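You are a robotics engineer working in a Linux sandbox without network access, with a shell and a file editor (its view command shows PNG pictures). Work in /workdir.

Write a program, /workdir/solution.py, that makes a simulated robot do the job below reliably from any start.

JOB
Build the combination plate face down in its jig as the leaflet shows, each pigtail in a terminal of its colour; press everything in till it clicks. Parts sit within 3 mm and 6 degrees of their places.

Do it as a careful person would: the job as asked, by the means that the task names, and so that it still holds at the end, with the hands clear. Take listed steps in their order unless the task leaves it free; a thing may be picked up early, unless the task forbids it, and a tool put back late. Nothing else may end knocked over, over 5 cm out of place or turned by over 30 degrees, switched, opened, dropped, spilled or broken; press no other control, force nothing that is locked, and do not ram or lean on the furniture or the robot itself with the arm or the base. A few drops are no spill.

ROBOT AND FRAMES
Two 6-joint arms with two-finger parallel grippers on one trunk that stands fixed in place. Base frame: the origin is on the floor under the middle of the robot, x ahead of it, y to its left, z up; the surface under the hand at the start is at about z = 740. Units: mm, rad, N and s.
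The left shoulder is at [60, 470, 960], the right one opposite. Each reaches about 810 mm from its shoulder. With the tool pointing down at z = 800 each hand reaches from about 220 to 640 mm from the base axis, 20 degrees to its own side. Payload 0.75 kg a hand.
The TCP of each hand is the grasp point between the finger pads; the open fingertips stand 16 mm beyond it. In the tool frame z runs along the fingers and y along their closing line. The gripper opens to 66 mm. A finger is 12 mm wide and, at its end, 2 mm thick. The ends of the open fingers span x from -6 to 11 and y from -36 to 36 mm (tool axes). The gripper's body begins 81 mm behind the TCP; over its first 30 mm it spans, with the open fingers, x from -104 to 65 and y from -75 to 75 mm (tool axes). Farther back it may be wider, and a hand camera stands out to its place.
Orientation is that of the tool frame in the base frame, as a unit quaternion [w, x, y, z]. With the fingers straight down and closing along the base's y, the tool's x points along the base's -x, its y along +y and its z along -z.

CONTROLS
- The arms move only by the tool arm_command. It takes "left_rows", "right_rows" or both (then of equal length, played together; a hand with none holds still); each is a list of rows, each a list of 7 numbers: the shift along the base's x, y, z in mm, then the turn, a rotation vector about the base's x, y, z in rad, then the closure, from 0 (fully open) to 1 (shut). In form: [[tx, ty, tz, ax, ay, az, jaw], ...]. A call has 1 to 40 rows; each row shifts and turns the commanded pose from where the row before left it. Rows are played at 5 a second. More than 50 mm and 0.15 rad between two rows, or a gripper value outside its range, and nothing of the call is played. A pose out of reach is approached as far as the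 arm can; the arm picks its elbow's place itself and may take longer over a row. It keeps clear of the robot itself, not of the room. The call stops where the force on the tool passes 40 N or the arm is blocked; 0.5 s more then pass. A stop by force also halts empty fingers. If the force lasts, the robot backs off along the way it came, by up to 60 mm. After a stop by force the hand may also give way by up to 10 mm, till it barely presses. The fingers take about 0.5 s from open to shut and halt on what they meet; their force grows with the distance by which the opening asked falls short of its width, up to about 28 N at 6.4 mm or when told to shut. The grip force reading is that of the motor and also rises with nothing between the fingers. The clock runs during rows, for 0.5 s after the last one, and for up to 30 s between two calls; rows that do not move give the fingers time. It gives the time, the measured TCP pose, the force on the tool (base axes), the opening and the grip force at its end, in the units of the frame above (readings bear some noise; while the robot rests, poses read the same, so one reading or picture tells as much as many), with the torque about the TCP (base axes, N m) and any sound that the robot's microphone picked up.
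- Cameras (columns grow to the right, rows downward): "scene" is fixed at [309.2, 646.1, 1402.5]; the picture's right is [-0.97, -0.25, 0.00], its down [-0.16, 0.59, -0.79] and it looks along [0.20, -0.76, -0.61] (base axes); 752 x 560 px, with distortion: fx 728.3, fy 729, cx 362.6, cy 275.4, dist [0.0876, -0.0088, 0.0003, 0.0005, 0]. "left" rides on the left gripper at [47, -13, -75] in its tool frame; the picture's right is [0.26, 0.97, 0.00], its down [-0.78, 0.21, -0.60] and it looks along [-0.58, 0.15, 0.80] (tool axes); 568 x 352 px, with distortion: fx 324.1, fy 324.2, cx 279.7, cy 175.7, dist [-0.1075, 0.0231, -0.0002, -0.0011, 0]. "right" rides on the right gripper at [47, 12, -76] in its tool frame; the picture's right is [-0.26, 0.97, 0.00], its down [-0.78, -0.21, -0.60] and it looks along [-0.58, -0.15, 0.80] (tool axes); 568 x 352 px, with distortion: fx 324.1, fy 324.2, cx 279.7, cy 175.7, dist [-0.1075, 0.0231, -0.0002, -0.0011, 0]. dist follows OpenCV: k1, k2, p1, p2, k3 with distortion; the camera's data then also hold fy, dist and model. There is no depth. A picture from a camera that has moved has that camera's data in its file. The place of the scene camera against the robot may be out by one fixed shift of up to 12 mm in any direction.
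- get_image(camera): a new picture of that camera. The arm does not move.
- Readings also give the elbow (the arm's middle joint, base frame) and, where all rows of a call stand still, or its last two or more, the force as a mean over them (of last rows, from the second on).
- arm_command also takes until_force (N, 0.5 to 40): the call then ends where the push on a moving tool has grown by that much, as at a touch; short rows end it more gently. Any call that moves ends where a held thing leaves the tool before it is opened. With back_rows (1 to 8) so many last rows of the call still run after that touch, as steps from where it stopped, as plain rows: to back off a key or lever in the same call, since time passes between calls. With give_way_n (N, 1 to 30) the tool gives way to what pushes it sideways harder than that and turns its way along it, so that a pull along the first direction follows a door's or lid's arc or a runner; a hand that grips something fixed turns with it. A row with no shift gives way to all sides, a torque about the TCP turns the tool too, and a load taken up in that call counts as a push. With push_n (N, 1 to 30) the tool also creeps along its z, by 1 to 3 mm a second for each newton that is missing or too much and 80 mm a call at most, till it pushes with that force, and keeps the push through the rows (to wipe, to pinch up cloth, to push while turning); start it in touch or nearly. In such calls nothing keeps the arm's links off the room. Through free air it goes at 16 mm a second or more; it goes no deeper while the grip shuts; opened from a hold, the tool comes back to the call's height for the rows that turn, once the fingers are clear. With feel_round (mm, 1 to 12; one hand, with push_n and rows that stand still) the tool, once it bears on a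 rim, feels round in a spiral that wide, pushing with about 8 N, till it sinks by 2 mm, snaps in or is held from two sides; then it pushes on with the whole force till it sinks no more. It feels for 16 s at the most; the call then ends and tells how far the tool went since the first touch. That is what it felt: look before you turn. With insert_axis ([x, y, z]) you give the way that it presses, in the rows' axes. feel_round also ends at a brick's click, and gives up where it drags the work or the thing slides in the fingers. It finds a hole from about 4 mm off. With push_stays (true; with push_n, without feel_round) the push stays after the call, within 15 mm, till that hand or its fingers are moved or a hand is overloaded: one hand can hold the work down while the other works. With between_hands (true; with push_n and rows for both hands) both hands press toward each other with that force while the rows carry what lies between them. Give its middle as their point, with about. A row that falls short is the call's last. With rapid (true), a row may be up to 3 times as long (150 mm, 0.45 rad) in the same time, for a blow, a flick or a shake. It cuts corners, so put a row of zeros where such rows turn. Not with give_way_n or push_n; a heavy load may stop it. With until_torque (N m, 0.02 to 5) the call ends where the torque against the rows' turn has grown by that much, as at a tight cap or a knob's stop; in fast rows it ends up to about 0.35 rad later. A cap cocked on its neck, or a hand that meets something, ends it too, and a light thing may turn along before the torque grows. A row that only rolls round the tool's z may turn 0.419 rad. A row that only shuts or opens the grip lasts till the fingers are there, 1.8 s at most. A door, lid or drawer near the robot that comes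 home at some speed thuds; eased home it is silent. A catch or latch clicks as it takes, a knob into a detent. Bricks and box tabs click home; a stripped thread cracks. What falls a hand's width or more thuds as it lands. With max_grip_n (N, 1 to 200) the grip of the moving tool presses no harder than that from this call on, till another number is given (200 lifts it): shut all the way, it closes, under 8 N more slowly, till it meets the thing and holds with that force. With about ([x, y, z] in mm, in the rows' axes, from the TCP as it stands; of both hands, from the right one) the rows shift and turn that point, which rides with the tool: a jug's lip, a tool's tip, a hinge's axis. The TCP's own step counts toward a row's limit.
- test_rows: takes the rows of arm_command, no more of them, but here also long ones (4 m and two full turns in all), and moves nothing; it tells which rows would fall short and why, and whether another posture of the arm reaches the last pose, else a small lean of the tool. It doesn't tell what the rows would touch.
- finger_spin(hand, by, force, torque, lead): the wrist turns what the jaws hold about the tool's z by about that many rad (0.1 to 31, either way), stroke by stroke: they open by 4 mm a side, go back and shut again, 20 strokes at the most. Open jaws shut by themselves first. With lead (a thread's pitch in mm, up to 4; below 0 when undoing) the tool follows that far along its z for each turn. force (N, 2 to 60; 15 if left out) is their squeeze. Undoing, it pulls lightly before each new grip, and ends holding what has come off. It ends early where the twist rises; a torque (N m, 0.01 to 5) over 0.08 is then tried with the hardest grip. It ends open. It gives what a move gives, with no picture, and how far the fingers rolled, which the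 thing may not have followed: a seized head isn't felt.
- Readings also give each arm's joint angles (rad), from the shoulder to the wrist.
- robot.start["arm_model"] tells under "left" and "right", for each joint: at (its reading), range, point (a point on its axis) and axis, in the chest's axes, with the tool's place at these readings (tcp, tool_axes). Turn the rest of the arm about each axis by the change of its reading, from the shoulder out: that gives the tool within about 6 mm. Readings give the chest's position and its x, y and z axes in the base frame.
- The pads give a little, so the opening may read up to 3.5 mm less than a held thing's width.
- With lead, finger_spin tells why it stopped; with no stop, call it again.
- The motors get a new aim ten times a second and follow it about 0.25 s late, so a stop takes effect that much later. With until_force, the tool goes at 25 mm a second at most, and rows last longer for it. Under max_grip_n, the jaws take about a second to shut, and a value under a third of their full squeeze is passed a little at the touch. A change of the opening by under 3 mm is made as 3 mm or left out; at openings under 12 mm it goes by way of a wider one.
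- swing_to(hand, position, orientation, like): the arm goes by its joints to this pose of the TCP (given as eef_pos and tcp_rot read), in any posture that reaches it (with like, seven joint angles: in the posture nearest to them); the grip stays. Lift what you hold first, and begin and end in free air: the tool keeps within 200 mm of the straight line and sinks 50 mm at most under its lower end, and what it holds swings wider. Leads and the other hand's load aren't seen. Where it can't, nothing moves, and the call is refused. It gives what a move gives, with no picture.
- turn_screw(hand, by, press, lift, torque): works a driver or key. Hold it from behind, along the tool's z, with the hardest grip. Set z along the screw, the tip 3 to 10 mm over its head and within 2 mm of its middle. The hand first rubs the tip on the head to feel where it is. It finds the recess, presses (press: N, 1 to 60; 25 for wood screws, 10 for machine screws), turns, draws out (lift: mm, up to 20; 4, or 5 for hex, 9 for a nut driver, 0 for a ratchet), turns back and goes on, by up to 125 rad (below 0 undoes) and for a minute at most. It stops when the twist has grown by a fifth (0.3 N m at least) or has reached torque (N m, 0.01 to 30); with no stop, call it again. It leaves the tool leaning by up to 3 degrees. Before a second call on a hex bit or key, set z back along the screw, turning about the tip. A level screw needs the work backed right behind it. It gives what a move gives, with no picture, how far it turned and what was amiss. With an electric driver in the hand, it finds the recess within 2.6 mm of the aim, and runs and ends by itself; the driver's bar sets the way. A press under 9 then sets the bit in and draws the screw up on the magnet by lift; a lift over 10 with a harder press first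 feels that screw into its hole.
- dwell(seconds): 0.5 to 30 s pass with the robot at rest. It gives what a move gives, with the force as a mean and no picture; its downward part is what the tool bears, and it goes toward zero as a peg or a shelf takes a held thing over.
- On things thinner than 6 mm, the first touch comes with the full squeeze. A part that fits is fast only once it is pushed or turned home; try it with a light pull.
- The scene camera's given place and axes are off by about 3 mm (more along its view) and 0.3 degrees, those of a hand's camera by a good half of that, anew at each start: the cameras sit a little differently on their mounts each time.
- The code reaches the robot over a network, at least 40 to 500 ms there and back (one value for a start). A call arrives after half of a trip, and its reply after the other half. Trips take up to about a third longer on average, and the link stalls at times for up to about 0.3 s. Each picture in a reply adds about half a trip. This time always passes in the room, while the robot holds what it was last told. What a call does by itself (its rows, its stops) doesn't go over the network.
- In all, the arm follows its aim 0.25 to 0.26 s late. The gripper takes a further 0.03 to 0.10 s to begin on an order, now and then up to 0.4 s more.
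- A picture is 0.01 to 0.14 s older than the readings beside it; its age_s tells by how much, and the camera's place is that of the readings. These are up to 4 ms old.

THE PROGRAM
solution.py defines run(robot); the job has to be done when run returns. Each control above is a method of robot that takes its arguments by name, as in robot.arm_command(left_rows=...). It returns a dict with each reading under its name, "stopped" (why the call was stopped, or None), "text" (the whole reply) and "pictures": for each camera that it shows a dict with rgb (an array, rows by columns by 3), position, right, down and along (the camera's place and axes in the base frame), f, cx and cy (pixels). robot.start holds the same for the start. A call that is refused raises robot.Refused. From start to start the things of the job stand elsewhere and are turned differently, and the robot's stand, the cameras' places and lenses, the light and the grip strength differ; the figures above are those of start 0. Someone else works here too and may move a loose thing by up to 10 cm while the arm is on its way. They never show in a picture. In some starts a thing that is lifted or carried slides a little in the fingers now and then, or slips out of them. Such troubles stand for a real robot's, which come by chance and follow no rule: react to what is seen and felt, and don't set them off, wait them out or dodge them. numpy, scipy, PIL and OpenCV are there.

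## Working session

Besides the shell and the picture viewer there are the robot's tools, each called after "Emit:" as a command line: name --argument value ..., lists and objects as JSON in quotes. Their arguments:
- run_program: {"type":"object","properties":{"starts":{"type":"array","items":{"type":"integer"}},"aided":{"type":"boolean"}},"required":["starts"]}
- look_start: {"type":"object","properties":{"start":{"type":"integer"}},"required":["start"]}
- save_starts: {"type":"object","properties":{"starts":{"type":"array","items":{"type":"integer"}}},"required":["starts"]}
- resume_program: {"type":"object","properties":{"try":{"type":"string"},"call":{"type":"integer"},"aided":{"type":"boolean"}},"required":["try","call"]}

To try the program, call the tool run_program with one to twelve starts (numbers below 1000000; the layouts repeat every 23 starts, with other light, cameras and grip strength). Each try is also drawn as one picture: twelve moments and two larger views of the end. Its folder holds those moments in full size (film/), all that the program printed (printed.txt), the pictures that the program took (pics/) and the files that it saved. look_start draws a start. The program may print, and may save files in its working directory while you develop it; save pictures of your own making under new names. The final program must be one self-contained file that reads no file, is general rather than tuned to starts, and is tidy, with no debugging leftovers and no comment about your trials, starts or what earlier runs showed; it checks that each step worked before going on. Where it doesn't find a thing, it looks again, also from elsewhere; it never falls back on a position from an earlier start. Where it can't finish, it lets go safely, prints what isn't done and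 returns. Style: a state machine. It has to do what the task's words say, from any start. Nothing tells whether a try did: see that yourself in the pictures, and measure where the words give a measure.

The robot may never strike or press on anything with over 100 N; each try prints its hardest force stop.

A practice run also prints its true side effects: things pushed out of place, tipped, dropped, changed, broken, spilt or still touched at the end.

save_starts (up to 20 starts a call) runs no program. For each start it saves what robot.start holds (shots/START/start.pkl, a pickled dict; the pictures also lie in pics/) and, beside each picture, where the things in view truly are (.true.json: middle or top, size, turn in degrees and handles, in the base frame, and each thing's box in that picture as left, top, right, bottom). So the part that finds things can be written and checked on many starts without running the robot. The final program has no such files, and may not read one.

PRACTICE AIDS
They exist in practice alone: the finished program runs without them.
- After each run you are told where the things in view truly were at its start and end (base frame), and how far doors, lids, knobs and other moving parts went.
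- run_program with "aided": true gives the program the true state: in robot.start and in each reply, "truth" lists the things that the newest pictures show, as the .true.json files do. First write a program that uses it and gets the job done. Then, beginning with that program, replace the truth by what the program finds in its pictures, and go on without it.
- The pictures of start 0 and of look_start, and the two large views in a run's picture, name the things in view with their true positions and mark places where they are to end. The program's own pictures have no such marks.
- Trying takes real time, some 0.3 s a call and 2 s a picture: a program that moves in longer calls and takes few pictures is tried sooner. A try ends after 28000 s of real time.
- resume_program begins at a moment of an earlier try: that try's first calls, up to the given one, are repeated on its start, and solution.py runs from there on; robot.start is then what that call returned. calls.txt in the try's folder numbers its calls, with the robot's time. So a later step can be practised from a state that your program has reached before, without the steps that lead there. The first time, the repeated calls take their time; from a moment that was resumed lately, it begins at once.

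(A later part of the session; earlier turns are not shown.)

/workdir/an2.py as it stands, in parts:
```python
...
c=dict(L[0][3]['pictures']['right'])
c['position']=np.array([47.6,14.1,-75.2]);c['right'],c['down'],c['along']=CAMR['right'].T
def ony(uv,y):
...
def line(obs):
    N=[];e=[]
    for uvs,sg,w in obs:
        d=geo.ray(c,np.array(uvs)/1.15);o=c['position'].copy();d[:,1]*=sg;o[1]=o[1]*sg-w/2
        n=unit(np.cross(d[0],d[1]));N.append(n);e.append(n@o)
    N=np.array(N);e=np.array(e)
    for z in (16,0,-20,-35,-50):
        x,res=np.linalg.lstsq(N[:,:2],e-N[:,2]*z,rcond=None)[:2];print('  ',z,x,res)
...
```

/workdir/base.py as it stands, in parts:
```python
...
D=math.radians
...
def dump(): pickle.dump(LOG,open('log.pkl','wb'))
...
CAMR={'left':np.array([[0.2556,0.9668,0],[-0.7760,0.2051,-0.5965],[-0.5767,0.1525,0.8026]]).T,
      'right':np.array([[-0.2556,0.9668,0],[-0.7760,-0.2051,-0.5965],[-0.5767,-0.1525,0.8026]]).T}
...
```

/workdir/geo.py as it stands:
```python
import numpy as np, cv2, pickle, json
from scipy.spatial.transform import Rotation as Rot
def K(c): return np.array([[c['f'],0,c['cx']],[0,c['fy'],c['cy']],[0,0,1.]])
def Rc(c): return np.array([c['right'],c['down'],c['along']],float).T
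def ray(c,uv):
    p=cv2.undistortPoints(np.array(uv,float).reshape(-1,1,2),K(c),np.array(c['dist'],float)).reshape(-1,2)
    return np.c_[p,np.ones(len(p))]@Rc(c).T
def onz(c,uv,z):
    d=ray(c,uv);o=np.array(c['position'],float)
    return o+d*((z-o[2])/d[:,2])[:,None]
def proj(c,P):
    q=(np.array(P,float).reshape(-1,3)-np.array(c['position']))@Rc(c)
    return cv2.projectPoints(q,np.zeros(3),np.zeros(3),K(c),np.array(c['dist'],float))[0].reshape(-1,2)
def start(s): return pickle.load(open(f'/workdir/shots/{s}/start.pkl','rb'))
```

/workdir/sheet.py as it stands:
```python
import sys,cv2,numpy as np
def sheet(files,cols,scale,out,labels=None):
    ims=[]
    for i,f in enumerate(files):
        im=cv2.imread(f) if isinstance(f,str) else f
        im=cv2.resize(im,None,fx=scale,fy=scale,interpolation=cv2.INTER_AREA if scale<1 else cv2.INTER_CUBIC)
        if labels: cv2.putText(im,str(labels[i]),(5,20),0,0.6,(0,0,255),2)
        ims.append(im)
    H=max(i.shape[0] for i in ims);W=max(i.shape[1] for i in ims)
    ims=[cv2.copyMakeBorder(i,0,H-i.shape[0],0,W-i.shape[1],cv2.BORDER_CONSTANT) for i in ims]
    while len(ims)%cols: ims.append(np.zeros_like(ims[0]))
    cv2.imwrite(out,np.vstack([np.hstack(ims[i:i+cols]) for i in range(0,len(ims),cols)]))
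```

View /workdir/v/a.png

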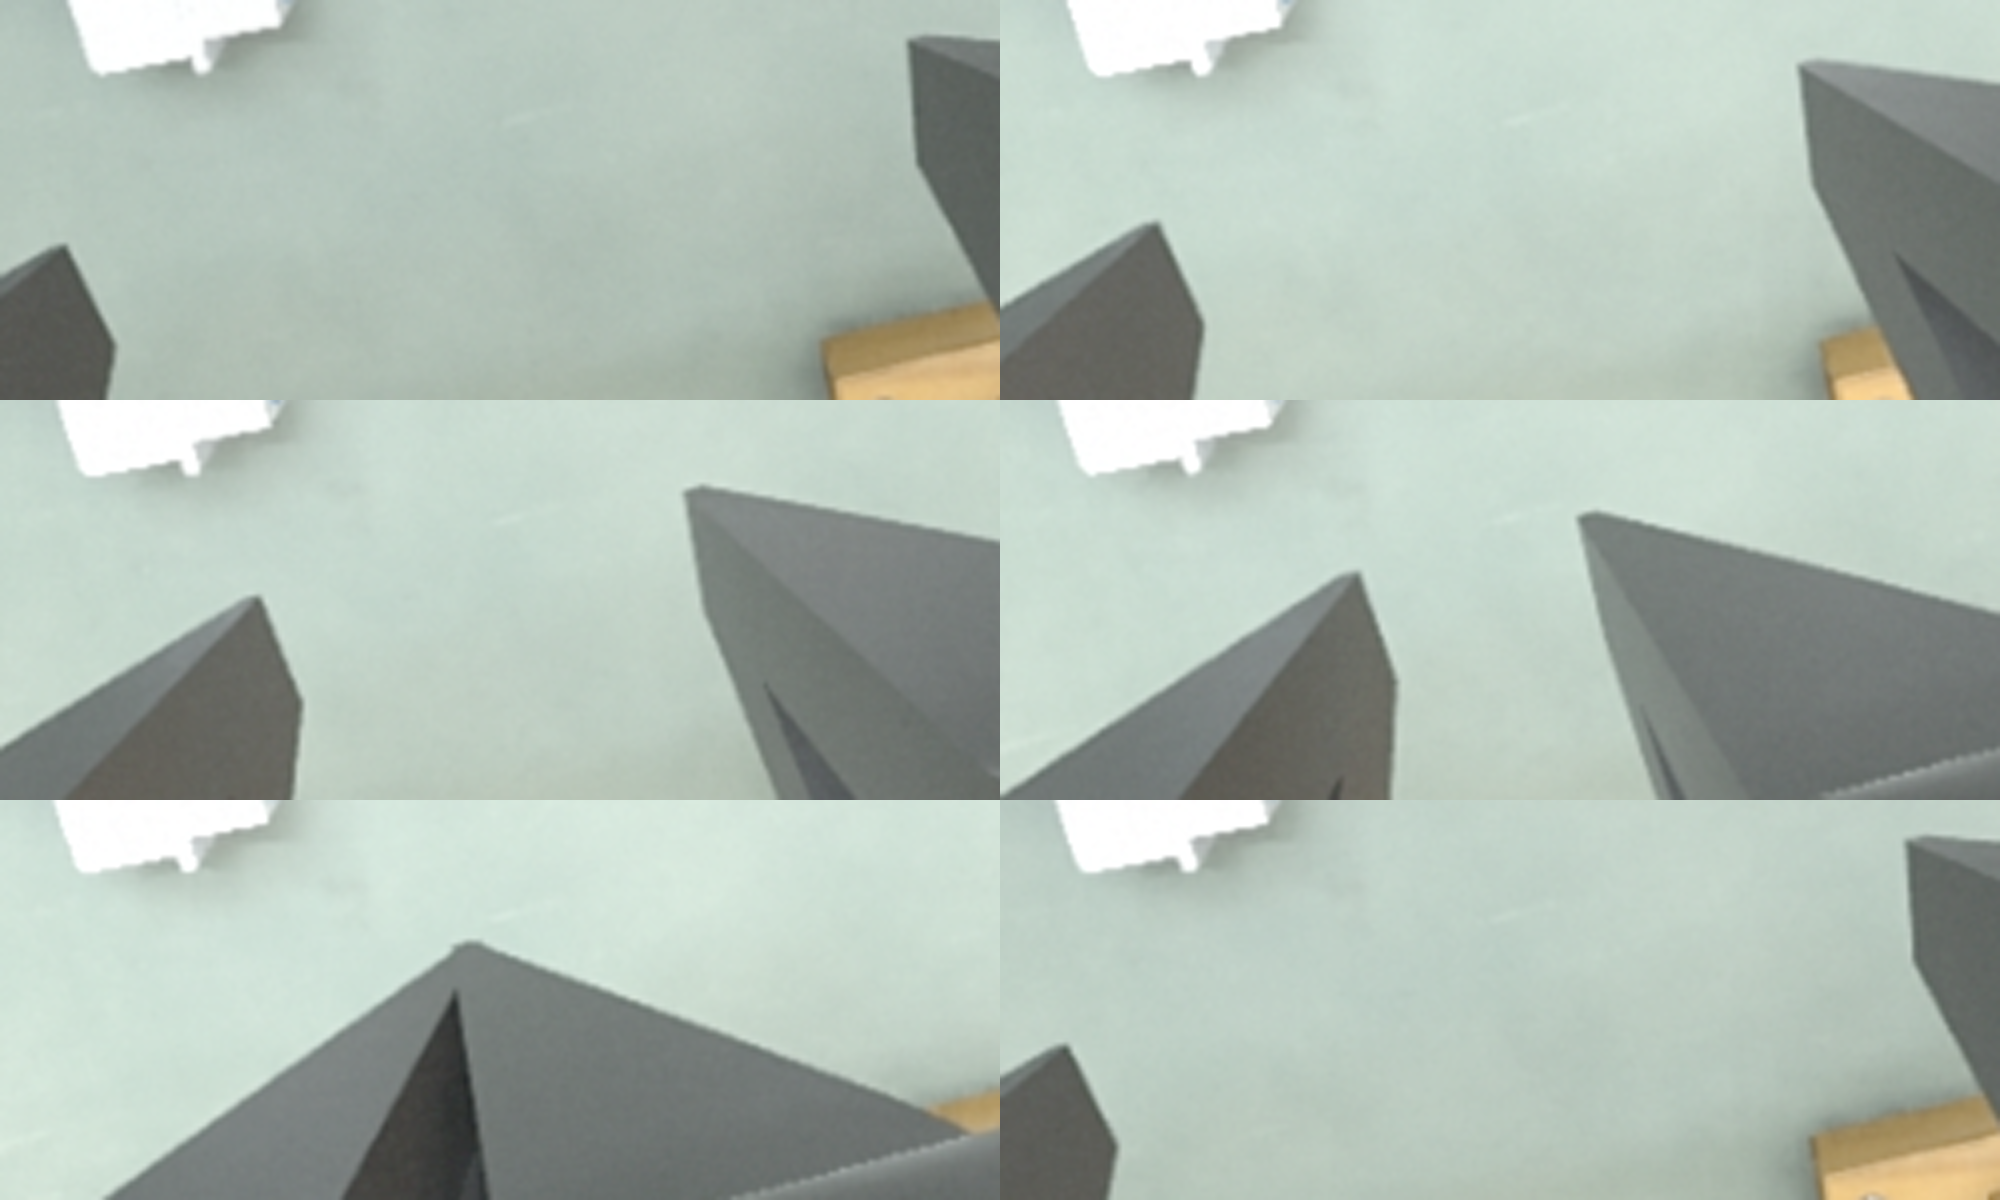

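```bash
cd /workdir; cat > an3.py <<'E'
exec(open('an2.py').read().split('def ony')[0])
from scipy.optimize import least_squares
W=[66,50.1,33,17.1]
P={'A+':[(66,245),(158,222),(259,196),(358,172)],'A-':[(116,346),(204,325),(303,302),(397,281)],'B+':[(907,41),(799,66),(684,92),(578,117)],'B-':[(916,163),(813,186),(704,212)]}
for k,v in P.items():
    uv=np.array(v)/4-0.375+[160,70];sg=-1 if k[0]=='A' else 1
    f=lambda x:(geo.proj(c,[x+[0,sg*w/2,0] for w in W[:len(v)]])-uv).ravel()
    r=least_squares(f,[0,0,16.]);print(k,r.x,r.fun)
    d=geo.ray(c,uv);o=c['position'];print(o+d*((16-o[2])/d[:,2])[:,None])
E
python3 an3.py
```

```text
A+ [ 8.24  2.57 15.18] [ 0.03  0.13 -0.08 -0.02  0.16  0.01 -0.11 -0.12]
[[  7.93 -30.82  16.  ]
 [  7.87 -22.78  16.  ]
 [  7.9  -14.23  16.  ]
 [  7.83  -6.14  16.  ]]
A- [-1.29  2.85 14.47] [-0.01  0.1   0.11  0.09 -0.07  0.04 -0.03 -0.22]
[[ -2.09 -30.89  16.  ]
 [ -2.08 -22.84  16.  ]
 [ -2.12 -14.1   16.  ]
 [ -2.2   -6.06  16.  ]]
B+ [ 8.28  2.69 15.09] [ 0.   -0.1  -0.03 -0.13 -0.05  0.1   0.09  0.14]
[[ 7.85 35.9  16.  ]
 [ 7.84 27.88 16.  ]
 [ 7.91 19.26 16.  ]
 [ 7.93 11.19 16.  ]]
B- [-1.51  2.51 14.65] [ 0.01  0.13  0.06  0.1  -0.07 -0.23]
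[[-2.2  35.83 16.  ]
 [-2.21 27.75 16.  ]
 [-2.33 19.09 16.  ]]
```

```bash
cd /workdir; sed -i 's/np.array(\[47.6,14.1,-75.2\])/np.array([46.7,11.5,-74.1])/' an2.py; python3 an2.py | head -32; cat >> an2.py <<'E'
for uv in [(506,164),(560,200),(600,300),(85,252),(30,290),(18,350)]:
    d=geo.ray(c,np.array([uv])/1.15)[0];o=c['position']
    print(uv,[ (o+d*(x-o[0])/d[0]).round(1) for x in (27,28,29)])
E
python3 an2.py | tail -6
```

```text
[[  7.32 -33.    15.54]
 [ -2.33 -33.    15.16]
 [-15.03 -33.   -42.78]
 [ 20.83 -33.   -42.46]
 [ 25.73 -33.   -47.43]
 [  2.71 -33.    -5.15]
 [ 13.68 -33.   -46.72]]
[[  7.69 -16.5   14.67]
 [ -2.18 -16.5   16.16]
 [ 24.79 -16.5  -46.79]
 [ 28.74 -16.5  -50.7 ]
 [ 30.33 -16.5  -54.77]
 [ 29.3  -16.5  -58.49]
 [ 27.5  -16.5  -60.85]
 [ 25.2  -16.5  -62.38]]
[[  8.11  33.    14.14]
 [ -2.56  33.    16.06]
 [ -9.41  33.   -53.6 ]]
tip+ (array([ 7.16,  0.37, 16.1 ]), array([0.07]))
tip- (array([-2.34,  0.17, 16.08]), array([0.58]))
apex (array([ 0.78,  2.02, -1.75]), array([0.19]))
outer
   16 [7.07 0.59] [0.06]
   0 [10.56  7.17] [0.13]
   -20 [14.93 15.39] [0.26]
   -35 [18.2  21.56] [0.39]
   -50 [21.48 27.72] [0.56]
[[-0.77 -0.2   1.  ]
 [-0.72  0.42  1.  ]
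 [-0.92  0.62  1.  ]
 [-1.58  0.89  1.  ]
 [-1.92  0.97  1.  ]
(506, 164) [array([ 27. ,  22.9, -46.8]), array([ 28. ,  22.3, -48.2]), array([ 29. ,  21.7, -49.6])]
(560, 200) [array([ 27. ,  24.7, -52.7]), array([ 28. ,  24. , -53.8]), array([ 29. ,  23.3, -54.9])]
(600, 300) [array([ 27. ,  22.6, -61.6]), array([ 28. ,  22.1, -62.2]), array([ 29. ,  21.5, -62.9])]
(85, 252) [array([ 27. , -19.9, -46.6]), array([ 28. , -18.3, -48. ]), array([ 29. , -16.7, -49.4])]
(30, 290) [array([ 27. , -24.3, -51.1]), array([ 28. , -22.4, -52.3]), array([ 29. , -20.6, -53.5])]
(18, 350) [array([ 27. , -20. , -58.4]), array([ 28. , -18.4, -59.2]), array([ 29. , -16.8, -60. ])]
```

```bash
mkdir -p /workdir/src; cd /workdir
cat > src/10_geometry.py <<'E'
import itertools
import math

import cv2
import numpy as np
from scipy import ndimage
from scipy.spatial import ConvexHull
from scipy.spatial.transform import Rotation

# ---------------------------------------------------------------------------
# Geometry. Poses are 4 x 4 matrices, lengths mm, angles rad.
# ---------------------------------------------------------------------------

DEG = math.pi / 180
UP = np.array([0.0, 0.0, 1.0])
TABLE_Z = 740.0


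def unit(v):
    v = np.asarray(v, float)
    return v / np.linalg.norm(v, axis=-1, keepdims=True)


def wrap(angle):
    return (angle + math.pi) % (2 * math.pi) - math.pi


def rot(vector):
    return cv2.Rodrigues(np.asarray(vector, float))[0]


def rot_x(a):
    c, s = math.cos(a), math.sin(a)
    return np.array([[1, 0, 0], [0, c, -s], [0, s, c]])


def rot_y(a):
    c, s = math.cos(a), math.sin(a)
    return np.array([[c, 0, s], [0, 1, 0], [-s, 0, c]])


def rot_z(a):
    c, s = math.cos(a), math.sin(a)
    return np.array([[c, -s, 0], [s, c, 0], [0, 0, 1]])


def rotvec(matrix):
    return Rotation.from_matrix(matrix).as_rotvec()


def pose(position=(0, 0, 0), rotation=None):
    T = np.eye(4)
    T[:3, 3] = position
    if rotation is not None:
        T[:3, :3] = rotation
    return T


def inverse(T):
    return pose(-T[:3, :3].T @ T[:3, 3], T[:3, :3].T)


def apply(T, points):
    return np.asarray(points, float) @ T[:3, :3].T + T[:3, 3]


def shifted(T, shift):
    return pose(T[:3, 3] + shift, T[:3, :3])


def nudged(T, twist):
    """T shifted by twist[:3] and turned about its own origin by twist[3:]."""
    return pose(T[:3, 3] + twist[:3], rot(twist[3:]) @ T[:3, :3])


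def difference(A, B):
    """The twist for which nudged(B, twist) is A."""
    return np.r_[A[:3, 3] - B[:3, 3], rotvec(A[:3, :3] @ B[:3, :3].T)]


def heading(vector):
    return math.atan2(vector[1], vector[0])


def tilt_of(T):
    return math.acos(np.clip(T[2, 2], -1, 1))


def box(x0, x1, y0, y1, z0, z1):
    return np.array(list(itertools.product((x0, x1), (y0, y1), (z0, z1))), float)


def mirrored(solids, *axes):
    """The solids with their mirror images across the given axes."""
    for axis in axes:
        flip = np.where(np.arange(3) == axis, -1, 1)
        solids = solids + [s * flip for s in solids]
    return solids


def circle(centre, radius, count=20):
    a = np.linspace(0, 2 * math.pi, count + 1)
    return np.asarray(centre, float) + radius * np.c_[np.cos(a), np.sin(a), 0 * a]


class Shape:
    """A rigid thing: convex solids, plus lines drawn on them.

    It holds sample points along every edge that a camera could see.
    """

    def __init__(self, solids, lines=(), spacing=2.0):
        self.solids = [np.asarray(s, float) for s in solids]
        self.corners = np.vstack(self.solids)
        hulls = [ConvexHull(s) for s in self.solids]
        faces = [np.unique(h.equations.round(6), axis=0) for h in hulls]
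        most = max(len(f) for f in faces)
        self.planes = np.array([np.vstack([f] + [f[:1]] * (most - len(f))) for f in faces])
        points, tangents = self._sample([e for h in hulls for e in self._creases(h)], spacing)
        real = self._is_crease(points, tangents)
        points, tangents = points[real], tangents[real]
        if len(lines):
            drawn = self._sample([e for line in lines for e in zip(line[:-1], line[1:])], spacing)
            points, tangents = np.vstack([points, drawn[0]]), np.vstack([tangents, drawn[1]])
        self.points, self.tangents = points, tangents

    @staticmethod
    def _creases(hull):
        for i, neighbours in enumerate(hull.neighbors):
            for k, j in enumerate(neighbours):
                if j > i and hull.equations[i, :3] @ hull.equations[j, :3] < 0.95:
                    yield hull.points[np.delete(hull.simplices[i], k)]

    @staticmethod
    def _sample(segments, spacing):
        points, tangents = [], []
        for a, b in segments:
            count = max(1, round(np.linalg.norm(b - a) / spacing))
            points.append(a + np.outer((np.arange(count) + 0.5) / count, b - a))
            tangents.append(np.tile(unit(b - a), (count, 1)))
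        return np.vstack(points), np.vstack(tangents)

    def _is_crease(self, points, tangents):
        u = unit(np.cross(tangents, [0.31, 0.52, 0.79]))
        v = np.cross(tangents, u)
        filled = sum(self.clearance(points + 0.2 * (math.cos(a) * u + math.sin(a) * v)) < 0
                     for a in np.arange(16) * math.pi / 8)
        return (filled != 8) & (filled != 16)

    def clearance(self, points):
        """Roughly how far each point lies outside the shape."""
        height = np.einsum('sfk,nk->nsf', self.planes[..., :3], points) + self.planes[..., 3]
        return height.max(2).min(1)

    def hides(self, eye, points):
        """Whether the shape stands between the eye and each point."""
        rays = points - eye
        rays *= 1 - 0.4 / np.linalg.norm(rays, axis=1, keepdims=True)
        slope = np.einsum('sfk,nk->nsf', self.planes[..., :3], rays)
        height = self.planes[..., :3] @ eye + self.planes[..., 3] + 0.03
        crossing = -height / np.where(np.abs(slope) < 1e-9, 1e-9, slope)
        enter = np.where(slope < 0, crossing, 0).max(2)
        leave = np.where(slope >= 0, crossing, 1).min(2)
        return (np.maximum(enter, 0) < np.minimum(leave, 1)).any(1)
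E
cat > src/30_vision.py <<'E'


# ---------------------------------------------------------------------------
# Pictures, and fitting a shape's edges to them.
# ---------------------------------------------------------------------------

OPPONENT = np.array([[0.33, 0.34, 0.33], [0.9, -0.9, 0.0], [0.35, 0.35, -0.7]], np.float32)


def sample(image, uv):
    """The image, interpolated at an array of pixel positions."""
    uv = np.asarray(uv, np.float32)
    flat = uv.reshape(-1, 2)
    flat = np.vstack([flat, np.zeros((-len(flat) % 256, 2), np.float32)]).reshape(-1, 256, 2)
    values = cv2.remap(image, flat, None, cv2.INTER_LINEAR, borderMode=cv2.BORDER_REPLICATE)
    values = values.reshape((-1,) + image.shape[2:])[:uv.size // 2]
    return values.reshape(uv.shape[:-1] + image.shape[2:])


class View:
    """One picture, with its camera's lens and pose."""

    def __init__(self, picture):
        self.rgb = np.asarray(picture['rgb'], np.float32)
        self.focal = np.array([picture['f'], picture.get('fy', picture['f'])])
        self.centre = np.array([picture['cx'], picture['cy']])
        self.dist = np.array(picture.get('dist', [0] * 5), float)
        axes = np.array([picture['right'], picture['down'], picture['along']], float).T
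        self.T = pose(picture['position'], Rotation.from_matrix(axes).as_matrix())
        self.size = np.array(self.rgb.shape[1::-1])
        self.free = np.zeros(self.rgb.shape[:2], np.uint8)
        self.free[3:-3, 3:-3] = 1
        level = np.percentile(self.rgb[::4, ::4, 1], 70)
        smooth = cv2.GaussianBlur(self.rgb, (0, 0), 0.7) @ OPPONENT.T * (150 / max(level, 30))
        self.dx = cv2.Sobel(smooth, cv2.CV_32F, 1, 0, scale=0.125)
        self.dy = cv2.Sobel(smooth, cv2.CV_32F, 0, 1, scale=0.125)

    def pixels(self, local):
        """Pixel positions of points given in the camera's frame."""
        xy = local[..., :2] / np.maximum(local[..., 2:], 1.0)
        xy = np.clip(xy, -3, 3)
        k1, k2, p1, p2, k3 = self.dist
        x, y = xy[..., 0], xy[..., 1]
        r2 = np.minimum(x * x + y * y, 2.0)
        radial = 1 + r2 * (k1 + r2 * (k2 + r2 * k3))
        bent = np.stack([x * radial + 2 * p1 * x * y + p2 * (r2 + 2 * x * x),
                         y * radial + 2 * p2 * x * y + p1 * (r2 + 2 * y * y)], -1)
        return bent * self.focal + self.centre

    def project(self, points):
        return self.pixels(apply(inverse(self.T), points))

    def rays(self, uv):
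        K = np.array([[self.focal[0], 0, self.centre[0]], [0, self.focal[1], self.centre[1]], [0, 0, 1]])
        xy = cv2.undistortPoints(np.asarray(uv, float).reshape(-1, 1, 2), K, self.dist).reshape(-1, 2)
        return unit(np.c_[xy, np.ones(len(xy))]) @ self.T[:3, :3].T

    def on_level(self, uv, z):
        rays = self.rays(uv)
        return self.T[:3, 3] + rays * ((z - self.T[2, 3]) / np.minimum(rays[:, 2:], -1e-3))

    def is_free(self, uv):
        ij = np.clip(np.rint(uv), 0, self.size - 1).astype(int)
        return self.free[ij[..., 1], ij[..., 0]] > 0

    def silhouette(self, solids, T):
        mask = np.zeros_like(self.free)
        to_camera = inverse(self.T) @ T
        for solid in solids:
            local = apply(to_camera, solid)
            if local[:, 2].min() > 5:
                outline = cv2.convexHull(np.rint(self.pixels(local) * 8).astype(np.int32))
                cv2.fillConvexPoly(mask, outline, 1, shift=3)
        return mask

    def cover(self, solids, T, margin=3):
        """Leave out the pixels behind these solids."""
        kernel = np.ones((2 * margin + 1,) * 2, np.uint8)
        self.free[cv2.dilate(self.silhouette(solids, T), kernel) > 0] = 0

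    def contrast(self, uv, normals):
        """Strength of an edge across the given normals, per pixel."""
        across = sample(self.dx, uv) * normals[..., :1] + sample(self.dy, uv) * normals[..., 1:]
        return np.linalg.norm(across, axis=-1) * self.is_free(uv)


class Edges:
    """The edge points of a shape that one view can see."""

    def __init__(self, view, shape, T, others=()):
        self.view = view
        eye = view.T[:3, 3]
        world = apply(T, shape.points)
        seen = view.is_free(view.project(world)) & (apply(inverse(view.T), world)[:, 2] > 20)
        for other, place in [(shape, T)] + list(others):
            into = inverse(place)
            seen[seen] = ~other.hides(apply(into, eye), apply(into, world[seen]))
        self.points = shape.points[seen]
        self.tangents = shape.tangents[seen]

    def __len__(self):
        return len(self.points)

    def project(self, T):
        """Pixel positions, normals, and how many pixels of edge each point stands for."""
        local = inverse(self.view.T) @ T
        uv = self.view.pixels(apply(local, self.points))
        along = self.view.pixels(apply(local, self.points + self.tangents)) - uv
        length = np.linalg.norm(along, axis=1) + 1e-9
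        return uv, along[:, ::-1] * [1, -1] / length[:, None], np.minimum(length / 2, 1.0)

    def best_shift(self, T, reach):
        """The shift of the picture, within reach pixels, that puts the most contrast on the edges."""
        uv, normals, weight = self.project(T)
        every = slice(None, None, max(1, len(uv) // 250))
        uv, normals, weight = uv[every], normals[every], weight[every]
        steps = np.arange(-reach, reach + 0.1, 1.0 if reach < 10 else 1.5)
        shifts = np.stack(np.meshgrid(steps, steps), -1).reshape(-1, 2)
        contrast = self.view.contrast(uv + shifts[:, None], normals[None])
        score = (contrast / (contrast + 6)) @ weight
        return shifts[np.argmax(score * (1 - 0.08 * (shifts ** 2).sum(1) / reach ** 2))]

    def match(self, T, reach):
        """For each point: offset to the nearest strong edge along its normal, and a weight."""
        uv, normals, weight = self.project(T)
        steps = np.arange(-reach - 0.5, reach + 0.6, 0.5)
        probes = uv[:, None] + steps[:, None] * normals[:, None]
        side = normals[:, None, ::-1] * [1, -1]
        contrast = sum(self.view.contrast(probes + k * side, normals[:, None]) for k in (-1, 0, 1)) / 3
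        left, mid, right = contrast[:, :-2], contrast[:, 1:-1], contrast[:, 2:]
        peak = (mid >= left) & (mid > right) & (np.minimum(left, right) > 0)
        strength = np.where(peak, mid ** 2 / (mid ** 2 + 25), 0)
        best = np.argmax(strength * np.exp(-(steps[1:-1] / reach) ** 2), 1)
        left, mid, right, strength = (a[np.arange(len(uv)), best] for a in (left, mid, right, strength))
        fine = np.clip(0.25 * (right - left) / np.maximum(2 * mid - left - right, 1e-6), -0.25, 0.25)
        return steps[1:-1][best] + fine, strength, weight, normals

    def slopes(self, T, normals):
        """Pixels moved along the normals per unit of each component of a twist of T."""
        into = inverse(self.view.T)
        arms = self.points @ T[:3, :3].T
        local = apply(into, arms + T[:3, 3])
        uv = self.view.pixels(local)
        moved = [((self.view.pixels(local + 0.1 * axis) - uv) * normals).sum(1) * 10 for axis in into[:3, :3].T]
        linear = np.stack(moved, 1)
        return np.hstack([linear, np.cross(arms, linear)])


class Fit:
    """A pose found in pictures: its information matrix and the share of edges that agree."""

    def __init__(self, T, information, support, count):
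        self.T, self.information, self.support, self.count = T, information, support, count


def spread(shift, turn, height=None, yaw=None):
    """Information matrix of a pose that is known to about so many mm and degrees."""
    sigma = [shift, shift, height or shift, turn * DEG, turn * DEG, (yaw or turn) * DEG]
    return np.diag(1 / np.square(sigma))


def fit_shape(views, shape, guess, prior, others=(), search=0, reaches=(5, 3.5, 2.5, 2, 1.5, 1.5)):
    """Refine the pose of a shape by its edges, starting from guess and held near it by prior."""
    T = guess
    if search:
        view = views[0]
        edges = Edges(view, shape, T, others)
        if len(edges) >= 10:
            shift = edges.best_shift(T, search)
            _, normals, _ = edges.project(T)
            J = edges.slopes(T, normals)
            T = nudged(T, np.linalg.solve(J.T @ J / 50 + prior, J.T @ (normals @ shift) / 50))
    information, support, count = np.zeros((6, 6)), 0.0, 0.0
    for step, reach in enumerate(reaches):
        if step % 2 == 0:
            seen = [e for e in (Edges(v, shape, T, others) for v in views) if len(e) >= 5]
        if not seen:
            return Fit(T, np.zeros((6, 6)), 0.0, 0.0)
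        matches = [e.match(T, reach) for e in seen]
        J = np.vstack([e.slopes(T, m[3]) for e, m in zip(seen, matches)])
        offset, strength, weight = (np.concatenate([m[k] for m in matches]) for k in range(3))
        twist = np.zeros(6)
        for scale in (reach, reach / 2, reach / 3):
            miss = offset - J @ twist
            trust = strength * weight / (1 + (miss / scale) ** 2) ** 2
            information = J.T @ (J * trust[:, None])
            twist = np.linalg.solve(information + prior, J.T @ (trust * offset) - prior @ difference(T, guess))
        T = nudged(T, twist)
        count = weight.sum()
        support = (strength * weight * (np.abs(offset - J @ twist) < 1.0)).sum() / count
    return Fit(T, information, support, count)
E
cat > dev.py <<'E'
import glob,pickle,json,sys
src=''.join(open(f).read() for f in sorted(glob.glob('/workdir/src/*.py')))
exec(compile(src,'sol','exec'))
from sheet import sheet
np.set_printoptions(precision=2,suppress=True,linewidth=200)
def draw(view,items,scale=3,crop=True,gamma=1.0,pad=25,others=()):
    im=(255*(np.clip(view.rgb[:,:,::-1],0,255)/255)**gamma).astype(np.uint8)
    im=cv2.resize(im,None,fx=scale,fy=scale,interpolation=cv2.INTER_CUBIC);all_=[]
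    cols=[(0,0,255),(255,0,0),(255,0,255),(0,160,0),(0,255,255),(255,255,0)]
    for k,(shape,T) in enumerate(items):
        e=Edges(view,shape,T,[o for j,o in enumerate(items) if j!=k]+list(others))
        if not len(e): continue
        uv=e.project(T)[0];all_.append(uv)
        for u in uv: cv2.circle(im,tuple(np.rint(((u+.5)*scale-.5)*4).astype(int)),4 if scale>=2 else 2,cols[k%6],-1,cv2.LINE_AA,2)
    if crop and all_:
        uv=np.vstack(all_);a=np.maximum(uv.min(0)-pad,0)*scale;b=(uv.max(0)+pad)*scale
        im=im[int(a[1]):int(b[1]),int(a[0]):int(b[0])]
    return im
E
cat > src/20_arm.py <<'E'


def finger(opening):
    """The two fingers in the tool frame, as convex solids."""
    taper = [box(-2.3 - 0.215 * d, 7.3 + 0.228 * d, 0, 1.2 + 0.4 * d, 16 - d, 16 - d) for d in range(0, 81, 10)]
    knuckle = [(21, -43), (25, -46.8), (28.7, -50.7), (30.3, -54.8), (29.3, -58.5), (25, -62.5), (18, -66), (10, -50)]
    parts = [np.vstack(pair) for pair in zip(taper[:-1], taper[1:])]
    parts += [np.array([(x, y, z) for x, z in knuckle for y in (y0, y0 + 8.5)]) for y0 in (0, 8.5, 17)]
    return mirrored([p + [0, opening / 2, 0] for p in parts], 1)
E
cat > an4.py <<'E'
from dev import *
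import base
L=pickle.load(open('runs/007_start0/log.pkl','rb'))
k=[l for l in L if l[0].startswith('jaw')]
ims=[]
for i in (0,1,2,4):
    l=k[i];v=View(l[3]['pictures']['right']);v.T=pose([46.7,11.5,-74.1],base.CAMR['right'])
    v.cover(finger(l[2]['right_gripper_width']),np.eye(4),2)
    im=(255*(v.rgb[:,:,::-1]/255)**.6).astype(np.uint8);im[v.free==0,2]=200;ims.append(im)
sheet(ims,4,0.8,'v/a.png')
E
python3 an4.py
```

```text
(no output)
```

View /workdir/v/a.png

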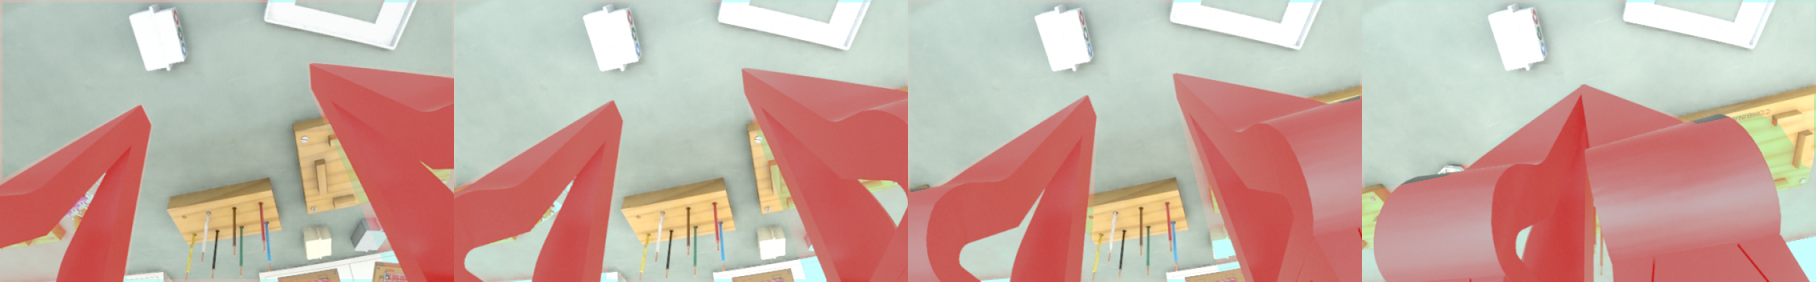

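```bash
cd /workdir; sed -i 's/knuckle = .*/knuckle = [(21, -41), (26, -46), (29.5, -50.7), (31, -54.8), (30, -58.5), (25, -63), (18, -67), (10, -50)]/; s/for y in (y0, y0 + 8.5)\]) for y0 in (0, 8.5, 17)\]/for y in (y0, y0 + 9)]) for y0 in (0, 9, 18)]/' src/20_arm.py
cat >> dev.py <<'E'
import base
def load(path,tags=None):
    out=[]
    for tag,side,o,im in pickle.load(open(path,'rb')):
        if tags and not any(tag.startswith(t) for t in tags): continue
        v=View(im['pictures'][side]);v.tag=tag;v.side=side;v.o=o;v.truth=im.get('truth');v.T0=v.T.copy()
        tool=v.T@inverse(pose([46.7,11.5 if side=='right' else -12,-74.5],base.CAMR[side]))
        v.cover(finger(o[side+'_gripper_width']),tool,7);out.append(v)
    return out
E
cat > an5.py <<'E'
from dev import *
V=load('runs/007_start0/log.pkl',['jig'])
J=pose([489,-32,755]);B=Shape([box(-61.5,61.5,-85,85,-15,0)])
ims=[]
for v in V:
    f=fit_shape([v],B,J,spread(5,2),search=30,reaches=(10,8,6,4,3,2,2,1.5))
    v.f=f
    print(v.side,difference(f.T,J)*[1,1,1,57,57,57],round(f.support,2))
for i in (1,3,8,12,20,25): ims.append(draw(V[i],[(B,V[i].f.T)],1.1,crop=False))
sheet(ims,3,1,'v/a.png')
E
python3 an5.py | head -20
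```

```text
right [ 3.01 -2.36 -1.88  7.22  1.   -0.42] 0.49
right [ 1.51 12.37  7.7  -0.84 -2.51  2.25] 0.88
right [ 2.77  4.3   3.25 -1.19 -2.7   1.67] 0.91
right [ 3.13  4.96  1.97 -1.15 -2.92  1.13] 0.9
right [ 2.29  5.93  2.68 -1.09 -3.02  1.18] 0.89
right [-3.21 10.99 -3.05  5.25 -2.81  2.09] 0.7
right [ 0.81  9.67  2.13 -0.59 -4.26  1.23] 0.95
right [-0.54 11.59  7.87 -1.14 -3.36  1.23] 0.83
right [ 4.35 11.85  5.22 -0.22 -3.56  1.14] 0.9
right [ 4.03  3.42  5.42 -1.47 -2.01  0.96] 0.94
right [ 7.24  5.45 -1.43 -1.39 -2.32  0.87] 0.87
right [ 8.4   2.78  1.5   3.92 -2.43  0.81] 0.61
right [  5.84   0.   -10.36  -1.24   1.4    0.12] 0.85
right [ 0.27  3.95 11.2   1.75 -2.06  3.47] 0.58
right [ 3.06  2.86 -3.71 -0.73 -3.12  1.5 ] 0.77
right [ 7.07 10.87  6.88 -0.09 -3.    1.28] 0.94
right [ 8.64  9.01  7.74  1.16 -2.71  1.13] 0.94
right [ 7.02  5.24  3.4   1.21 -1.8   0.3 ] 0.86
left [-0.13 -3.69  5.21 -1.48  0.34  2.53] 0.94
left [-0.78 -5.3   4.71 -1.7   0.19  2.3 ] 0.88
```

View /workdir/v/a.png

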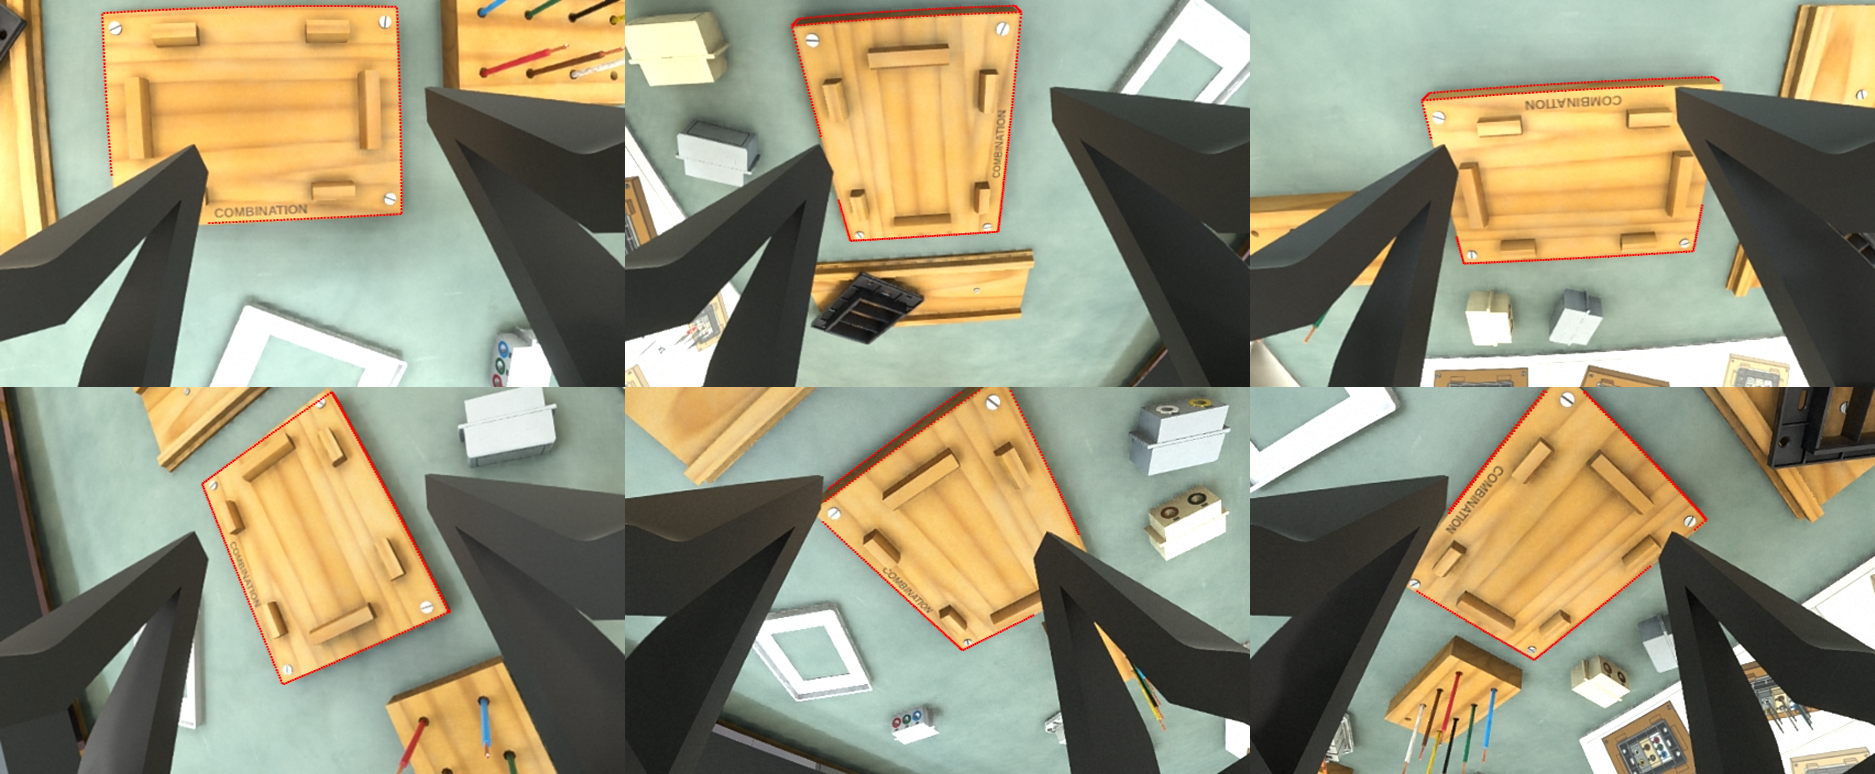

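```bash
cd /workdir; cat >> dev.py <<'E'
from scipy.spatial import cKDTree
def rectify(v,T,xr,yr,z,s=5,gamma=1,grid=10):
    xs=np.arange(xr[0],xr[1],1/s);ys=np.arange(yr[0],yr[1],1/s)
    P=np.stack(np.broadcast_arrays(xs[None,:],ys[::-1,None],z),-1)
    uv=v.project(apply(T,P));im=sample(v.rgb,uv)
    im=np.ascontiguousarray((255*(im[:,:,::-1]/255)**gamma).astype(np.uint8))
    for x in range(int(math.ceil(xr[0]/grid))*grid,int(xr[1]),grid):
        for y in range(int(math.ceil(yr[0]/grid))*grid,int(yr[1]),grid):
            c=(int((x-xr[0])*s),int((yr[1]-y)*s)-1);cv2.circle(im,c,3 if x==0 or y==0 else 1,(0,0,255),-1)
    return im
def tune(make,p,items,free,iters=6,reach=2,prior=spread(5,3),others=lambda v:(),quiet=False):
    """items: list of [view,T]"""
    p=dict(p)
    for it in range(iters):
        S=make(**p);D=[]
        for k in free:
            S2=make(**{**p,k:p[k]+1e-3});d,i=cKDTree(S2.points).query(S.points);dd=(S2.points[i]-S.points)/1e-3;dd[d>5e-3]=0;D.append(dd)
        tree=cKDTree(S.points);n=len(free);H=np.eye(n)*0.5;g=np.zeros(n);sup=[]
        for item in items:
            v,T=item;f=fit_shape([v],S,T,prior,others(v),reaches=(reach+.5,reach,1.5));item[1]=T=f.T;sup.append(f.support)
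            e=Edges(v,S,T,others(v));idx=tree.query(e.points)[1];off,st,w,nr=e.match(T,reach);J=e.slopes(T,nr)
            A=np.stack([((d[idx]@T[:3,:3].T)*J[:,:3]).sum(1) for d in D],1);W=st*w/(1+(off/(reach/2))**2)**2
            Hp=J.T@(J*W[:,None])+prior;B=A.T@(J*W[:,None]);M=np.linalg.inv(Hp)
            H+=A.T@(A*W[:,None])-B@M@B.T;g+=A.T@(W*off)-B@M@(J.T@(W*off))
        dp=np.linalg.solve(H,g)
        for k,x in zip(free,dp): p[k]+=x
    print('support %.3f'%np.mean(sup),', '.join('%s=%.2f(%.2f)'%(k,p[k],s) for k,s in zip(free,np.sqrt(np.diag(np.linalg.inv(H))))))
    return p
E
cat > an5.py <<'E'
from dev import *
V=load('runs/007_start0/log.pkl',['jig'])
J=pose([489,-32,755])
def make(a,b,h): return Shape([box(-a,a,-b,b,-h,0)])
p=dict(a=61.5,b=85,h=15);B=make(**p);items=[]
for v in V:
    f=fit_shape([v],B,J,spread(5,2),search=30,reaches=(10,8,6,4,3,2,2,1.5));v.f=f
    if f.support>0.8: items.append([v,f.T])
p=tune(make,p,items,['b','h'],reach=3)
sheet([rectify(v,T,(-70,70),(-90,90),0,4) for v,T in (items[0],items[1],items[7])],3,1,'v/a.png')
pickle.dump([(V.index(v),T) for v,T in items],open('jig_items.pkl','wb'))
E
python3 an5.py | head -20
```

```text
support 0.910 b=84.36(0.06), h=15.94(0.13)
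```

View /workdir/v/a.png

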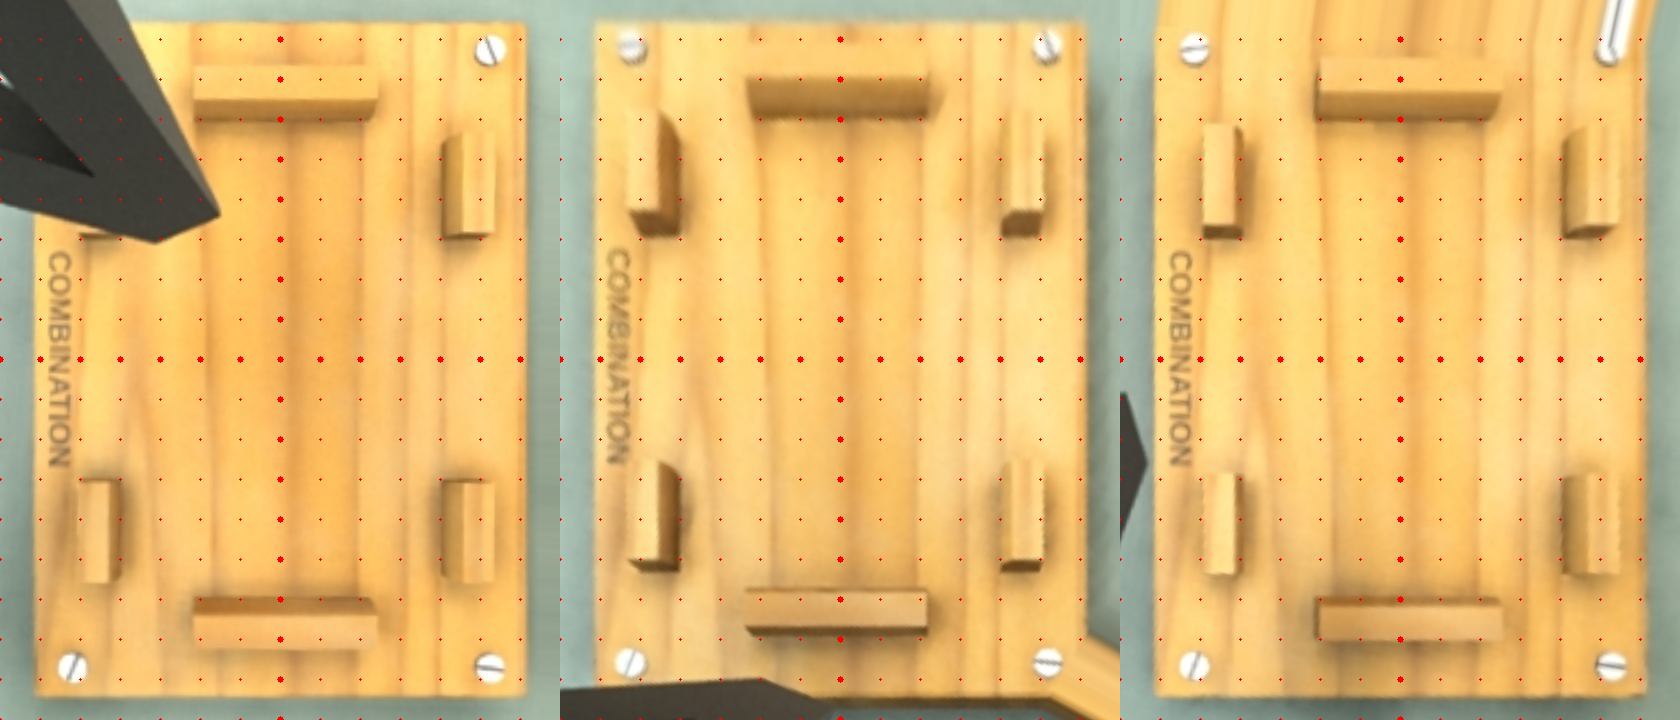

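```bash
cd /workdir; cat > models_dev.py <<'E'
from dev import *
def mjig(a=61.5,b=84.4,h=16,px=40.3,py=60,w=10,bh=8,ch=3,cw=2.5,y0=30.5,y1=54.5,ex=22,sx=51.5,sy=76.5,sr=3.7,sz=1):
    sec=[(0,0),(w,0),(w,bh),(cw,bh),(0,bh-ch)]
    side=np.array([(px+u,y,z) for u,z in sec for y in (y0,y1)]);end=np.array([(x,py+u,z) for u,z in sec for x in (-ex,ex)])
    return Shape([box(-a,a,-b,b,-h,0)]+mirrored([side],0,1)+mirrored([end],1),mirrored([circle((sx,sy,sz),sr,12)],0,1))
E
cat > an6.py <<'E'
from models_dev import *
import inspect
V=load('runs/007_start0/log.pkl',['jig'])
items=[[V[i],T] for i,T in pickle.load(open('jig_items.pkl','rb'))]
p={k:v.default for k,v in inspect.signature(mjig).parameters.items()}
p=tune(mjig,p,items,[k for k in p if k!='a'],reach=2.5,iters=8)
p=tune(mjig,p,items,[k for k in p if k!='a'],reach=1.5,iters=8)
pickle.dump(p,open('jig_p.pkl','wb'))
S=mjig(**p)
sheet([draw(v,[(S,T)],2.5) for v,T in (items[1],items[16])],2,1,'v/a.png')
E
time python3 an6.py | head -20
```

```text
support 0.746 b=84.33(0.04), h=16.08(0.11), px=39.74(0.03), py=59.24(0.04), w=10.02(0.03), bh=9.55(0.05), ch=5.27(0.08), cw=2.35(0.03), y0=29.86(0.04), y1=53.57(0.04), ex=21.83(0.04), sx=51.65(0.05), sy=76.41(0.06), sr=3.49(0.03), sz=2.36(0.09)
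support 0.745 b=84.32(0.04), h=15.98(0.12), px=39.80(0.03), py=59.28(0.04), w=9.96(0.03), bh=9.58(0.05), ch=5.23(0.09), cw=2.29(0.03), y0=29.85(0.04), y1=53.56(0.05), ex=21.83(0.04), sx=51.64(0.05), sy=76.38(0.06), sr=3.50(0.03), sz=2.43(0.09)
real	0m13.252s
user	0m12.818s
sys	0m0.394s
```

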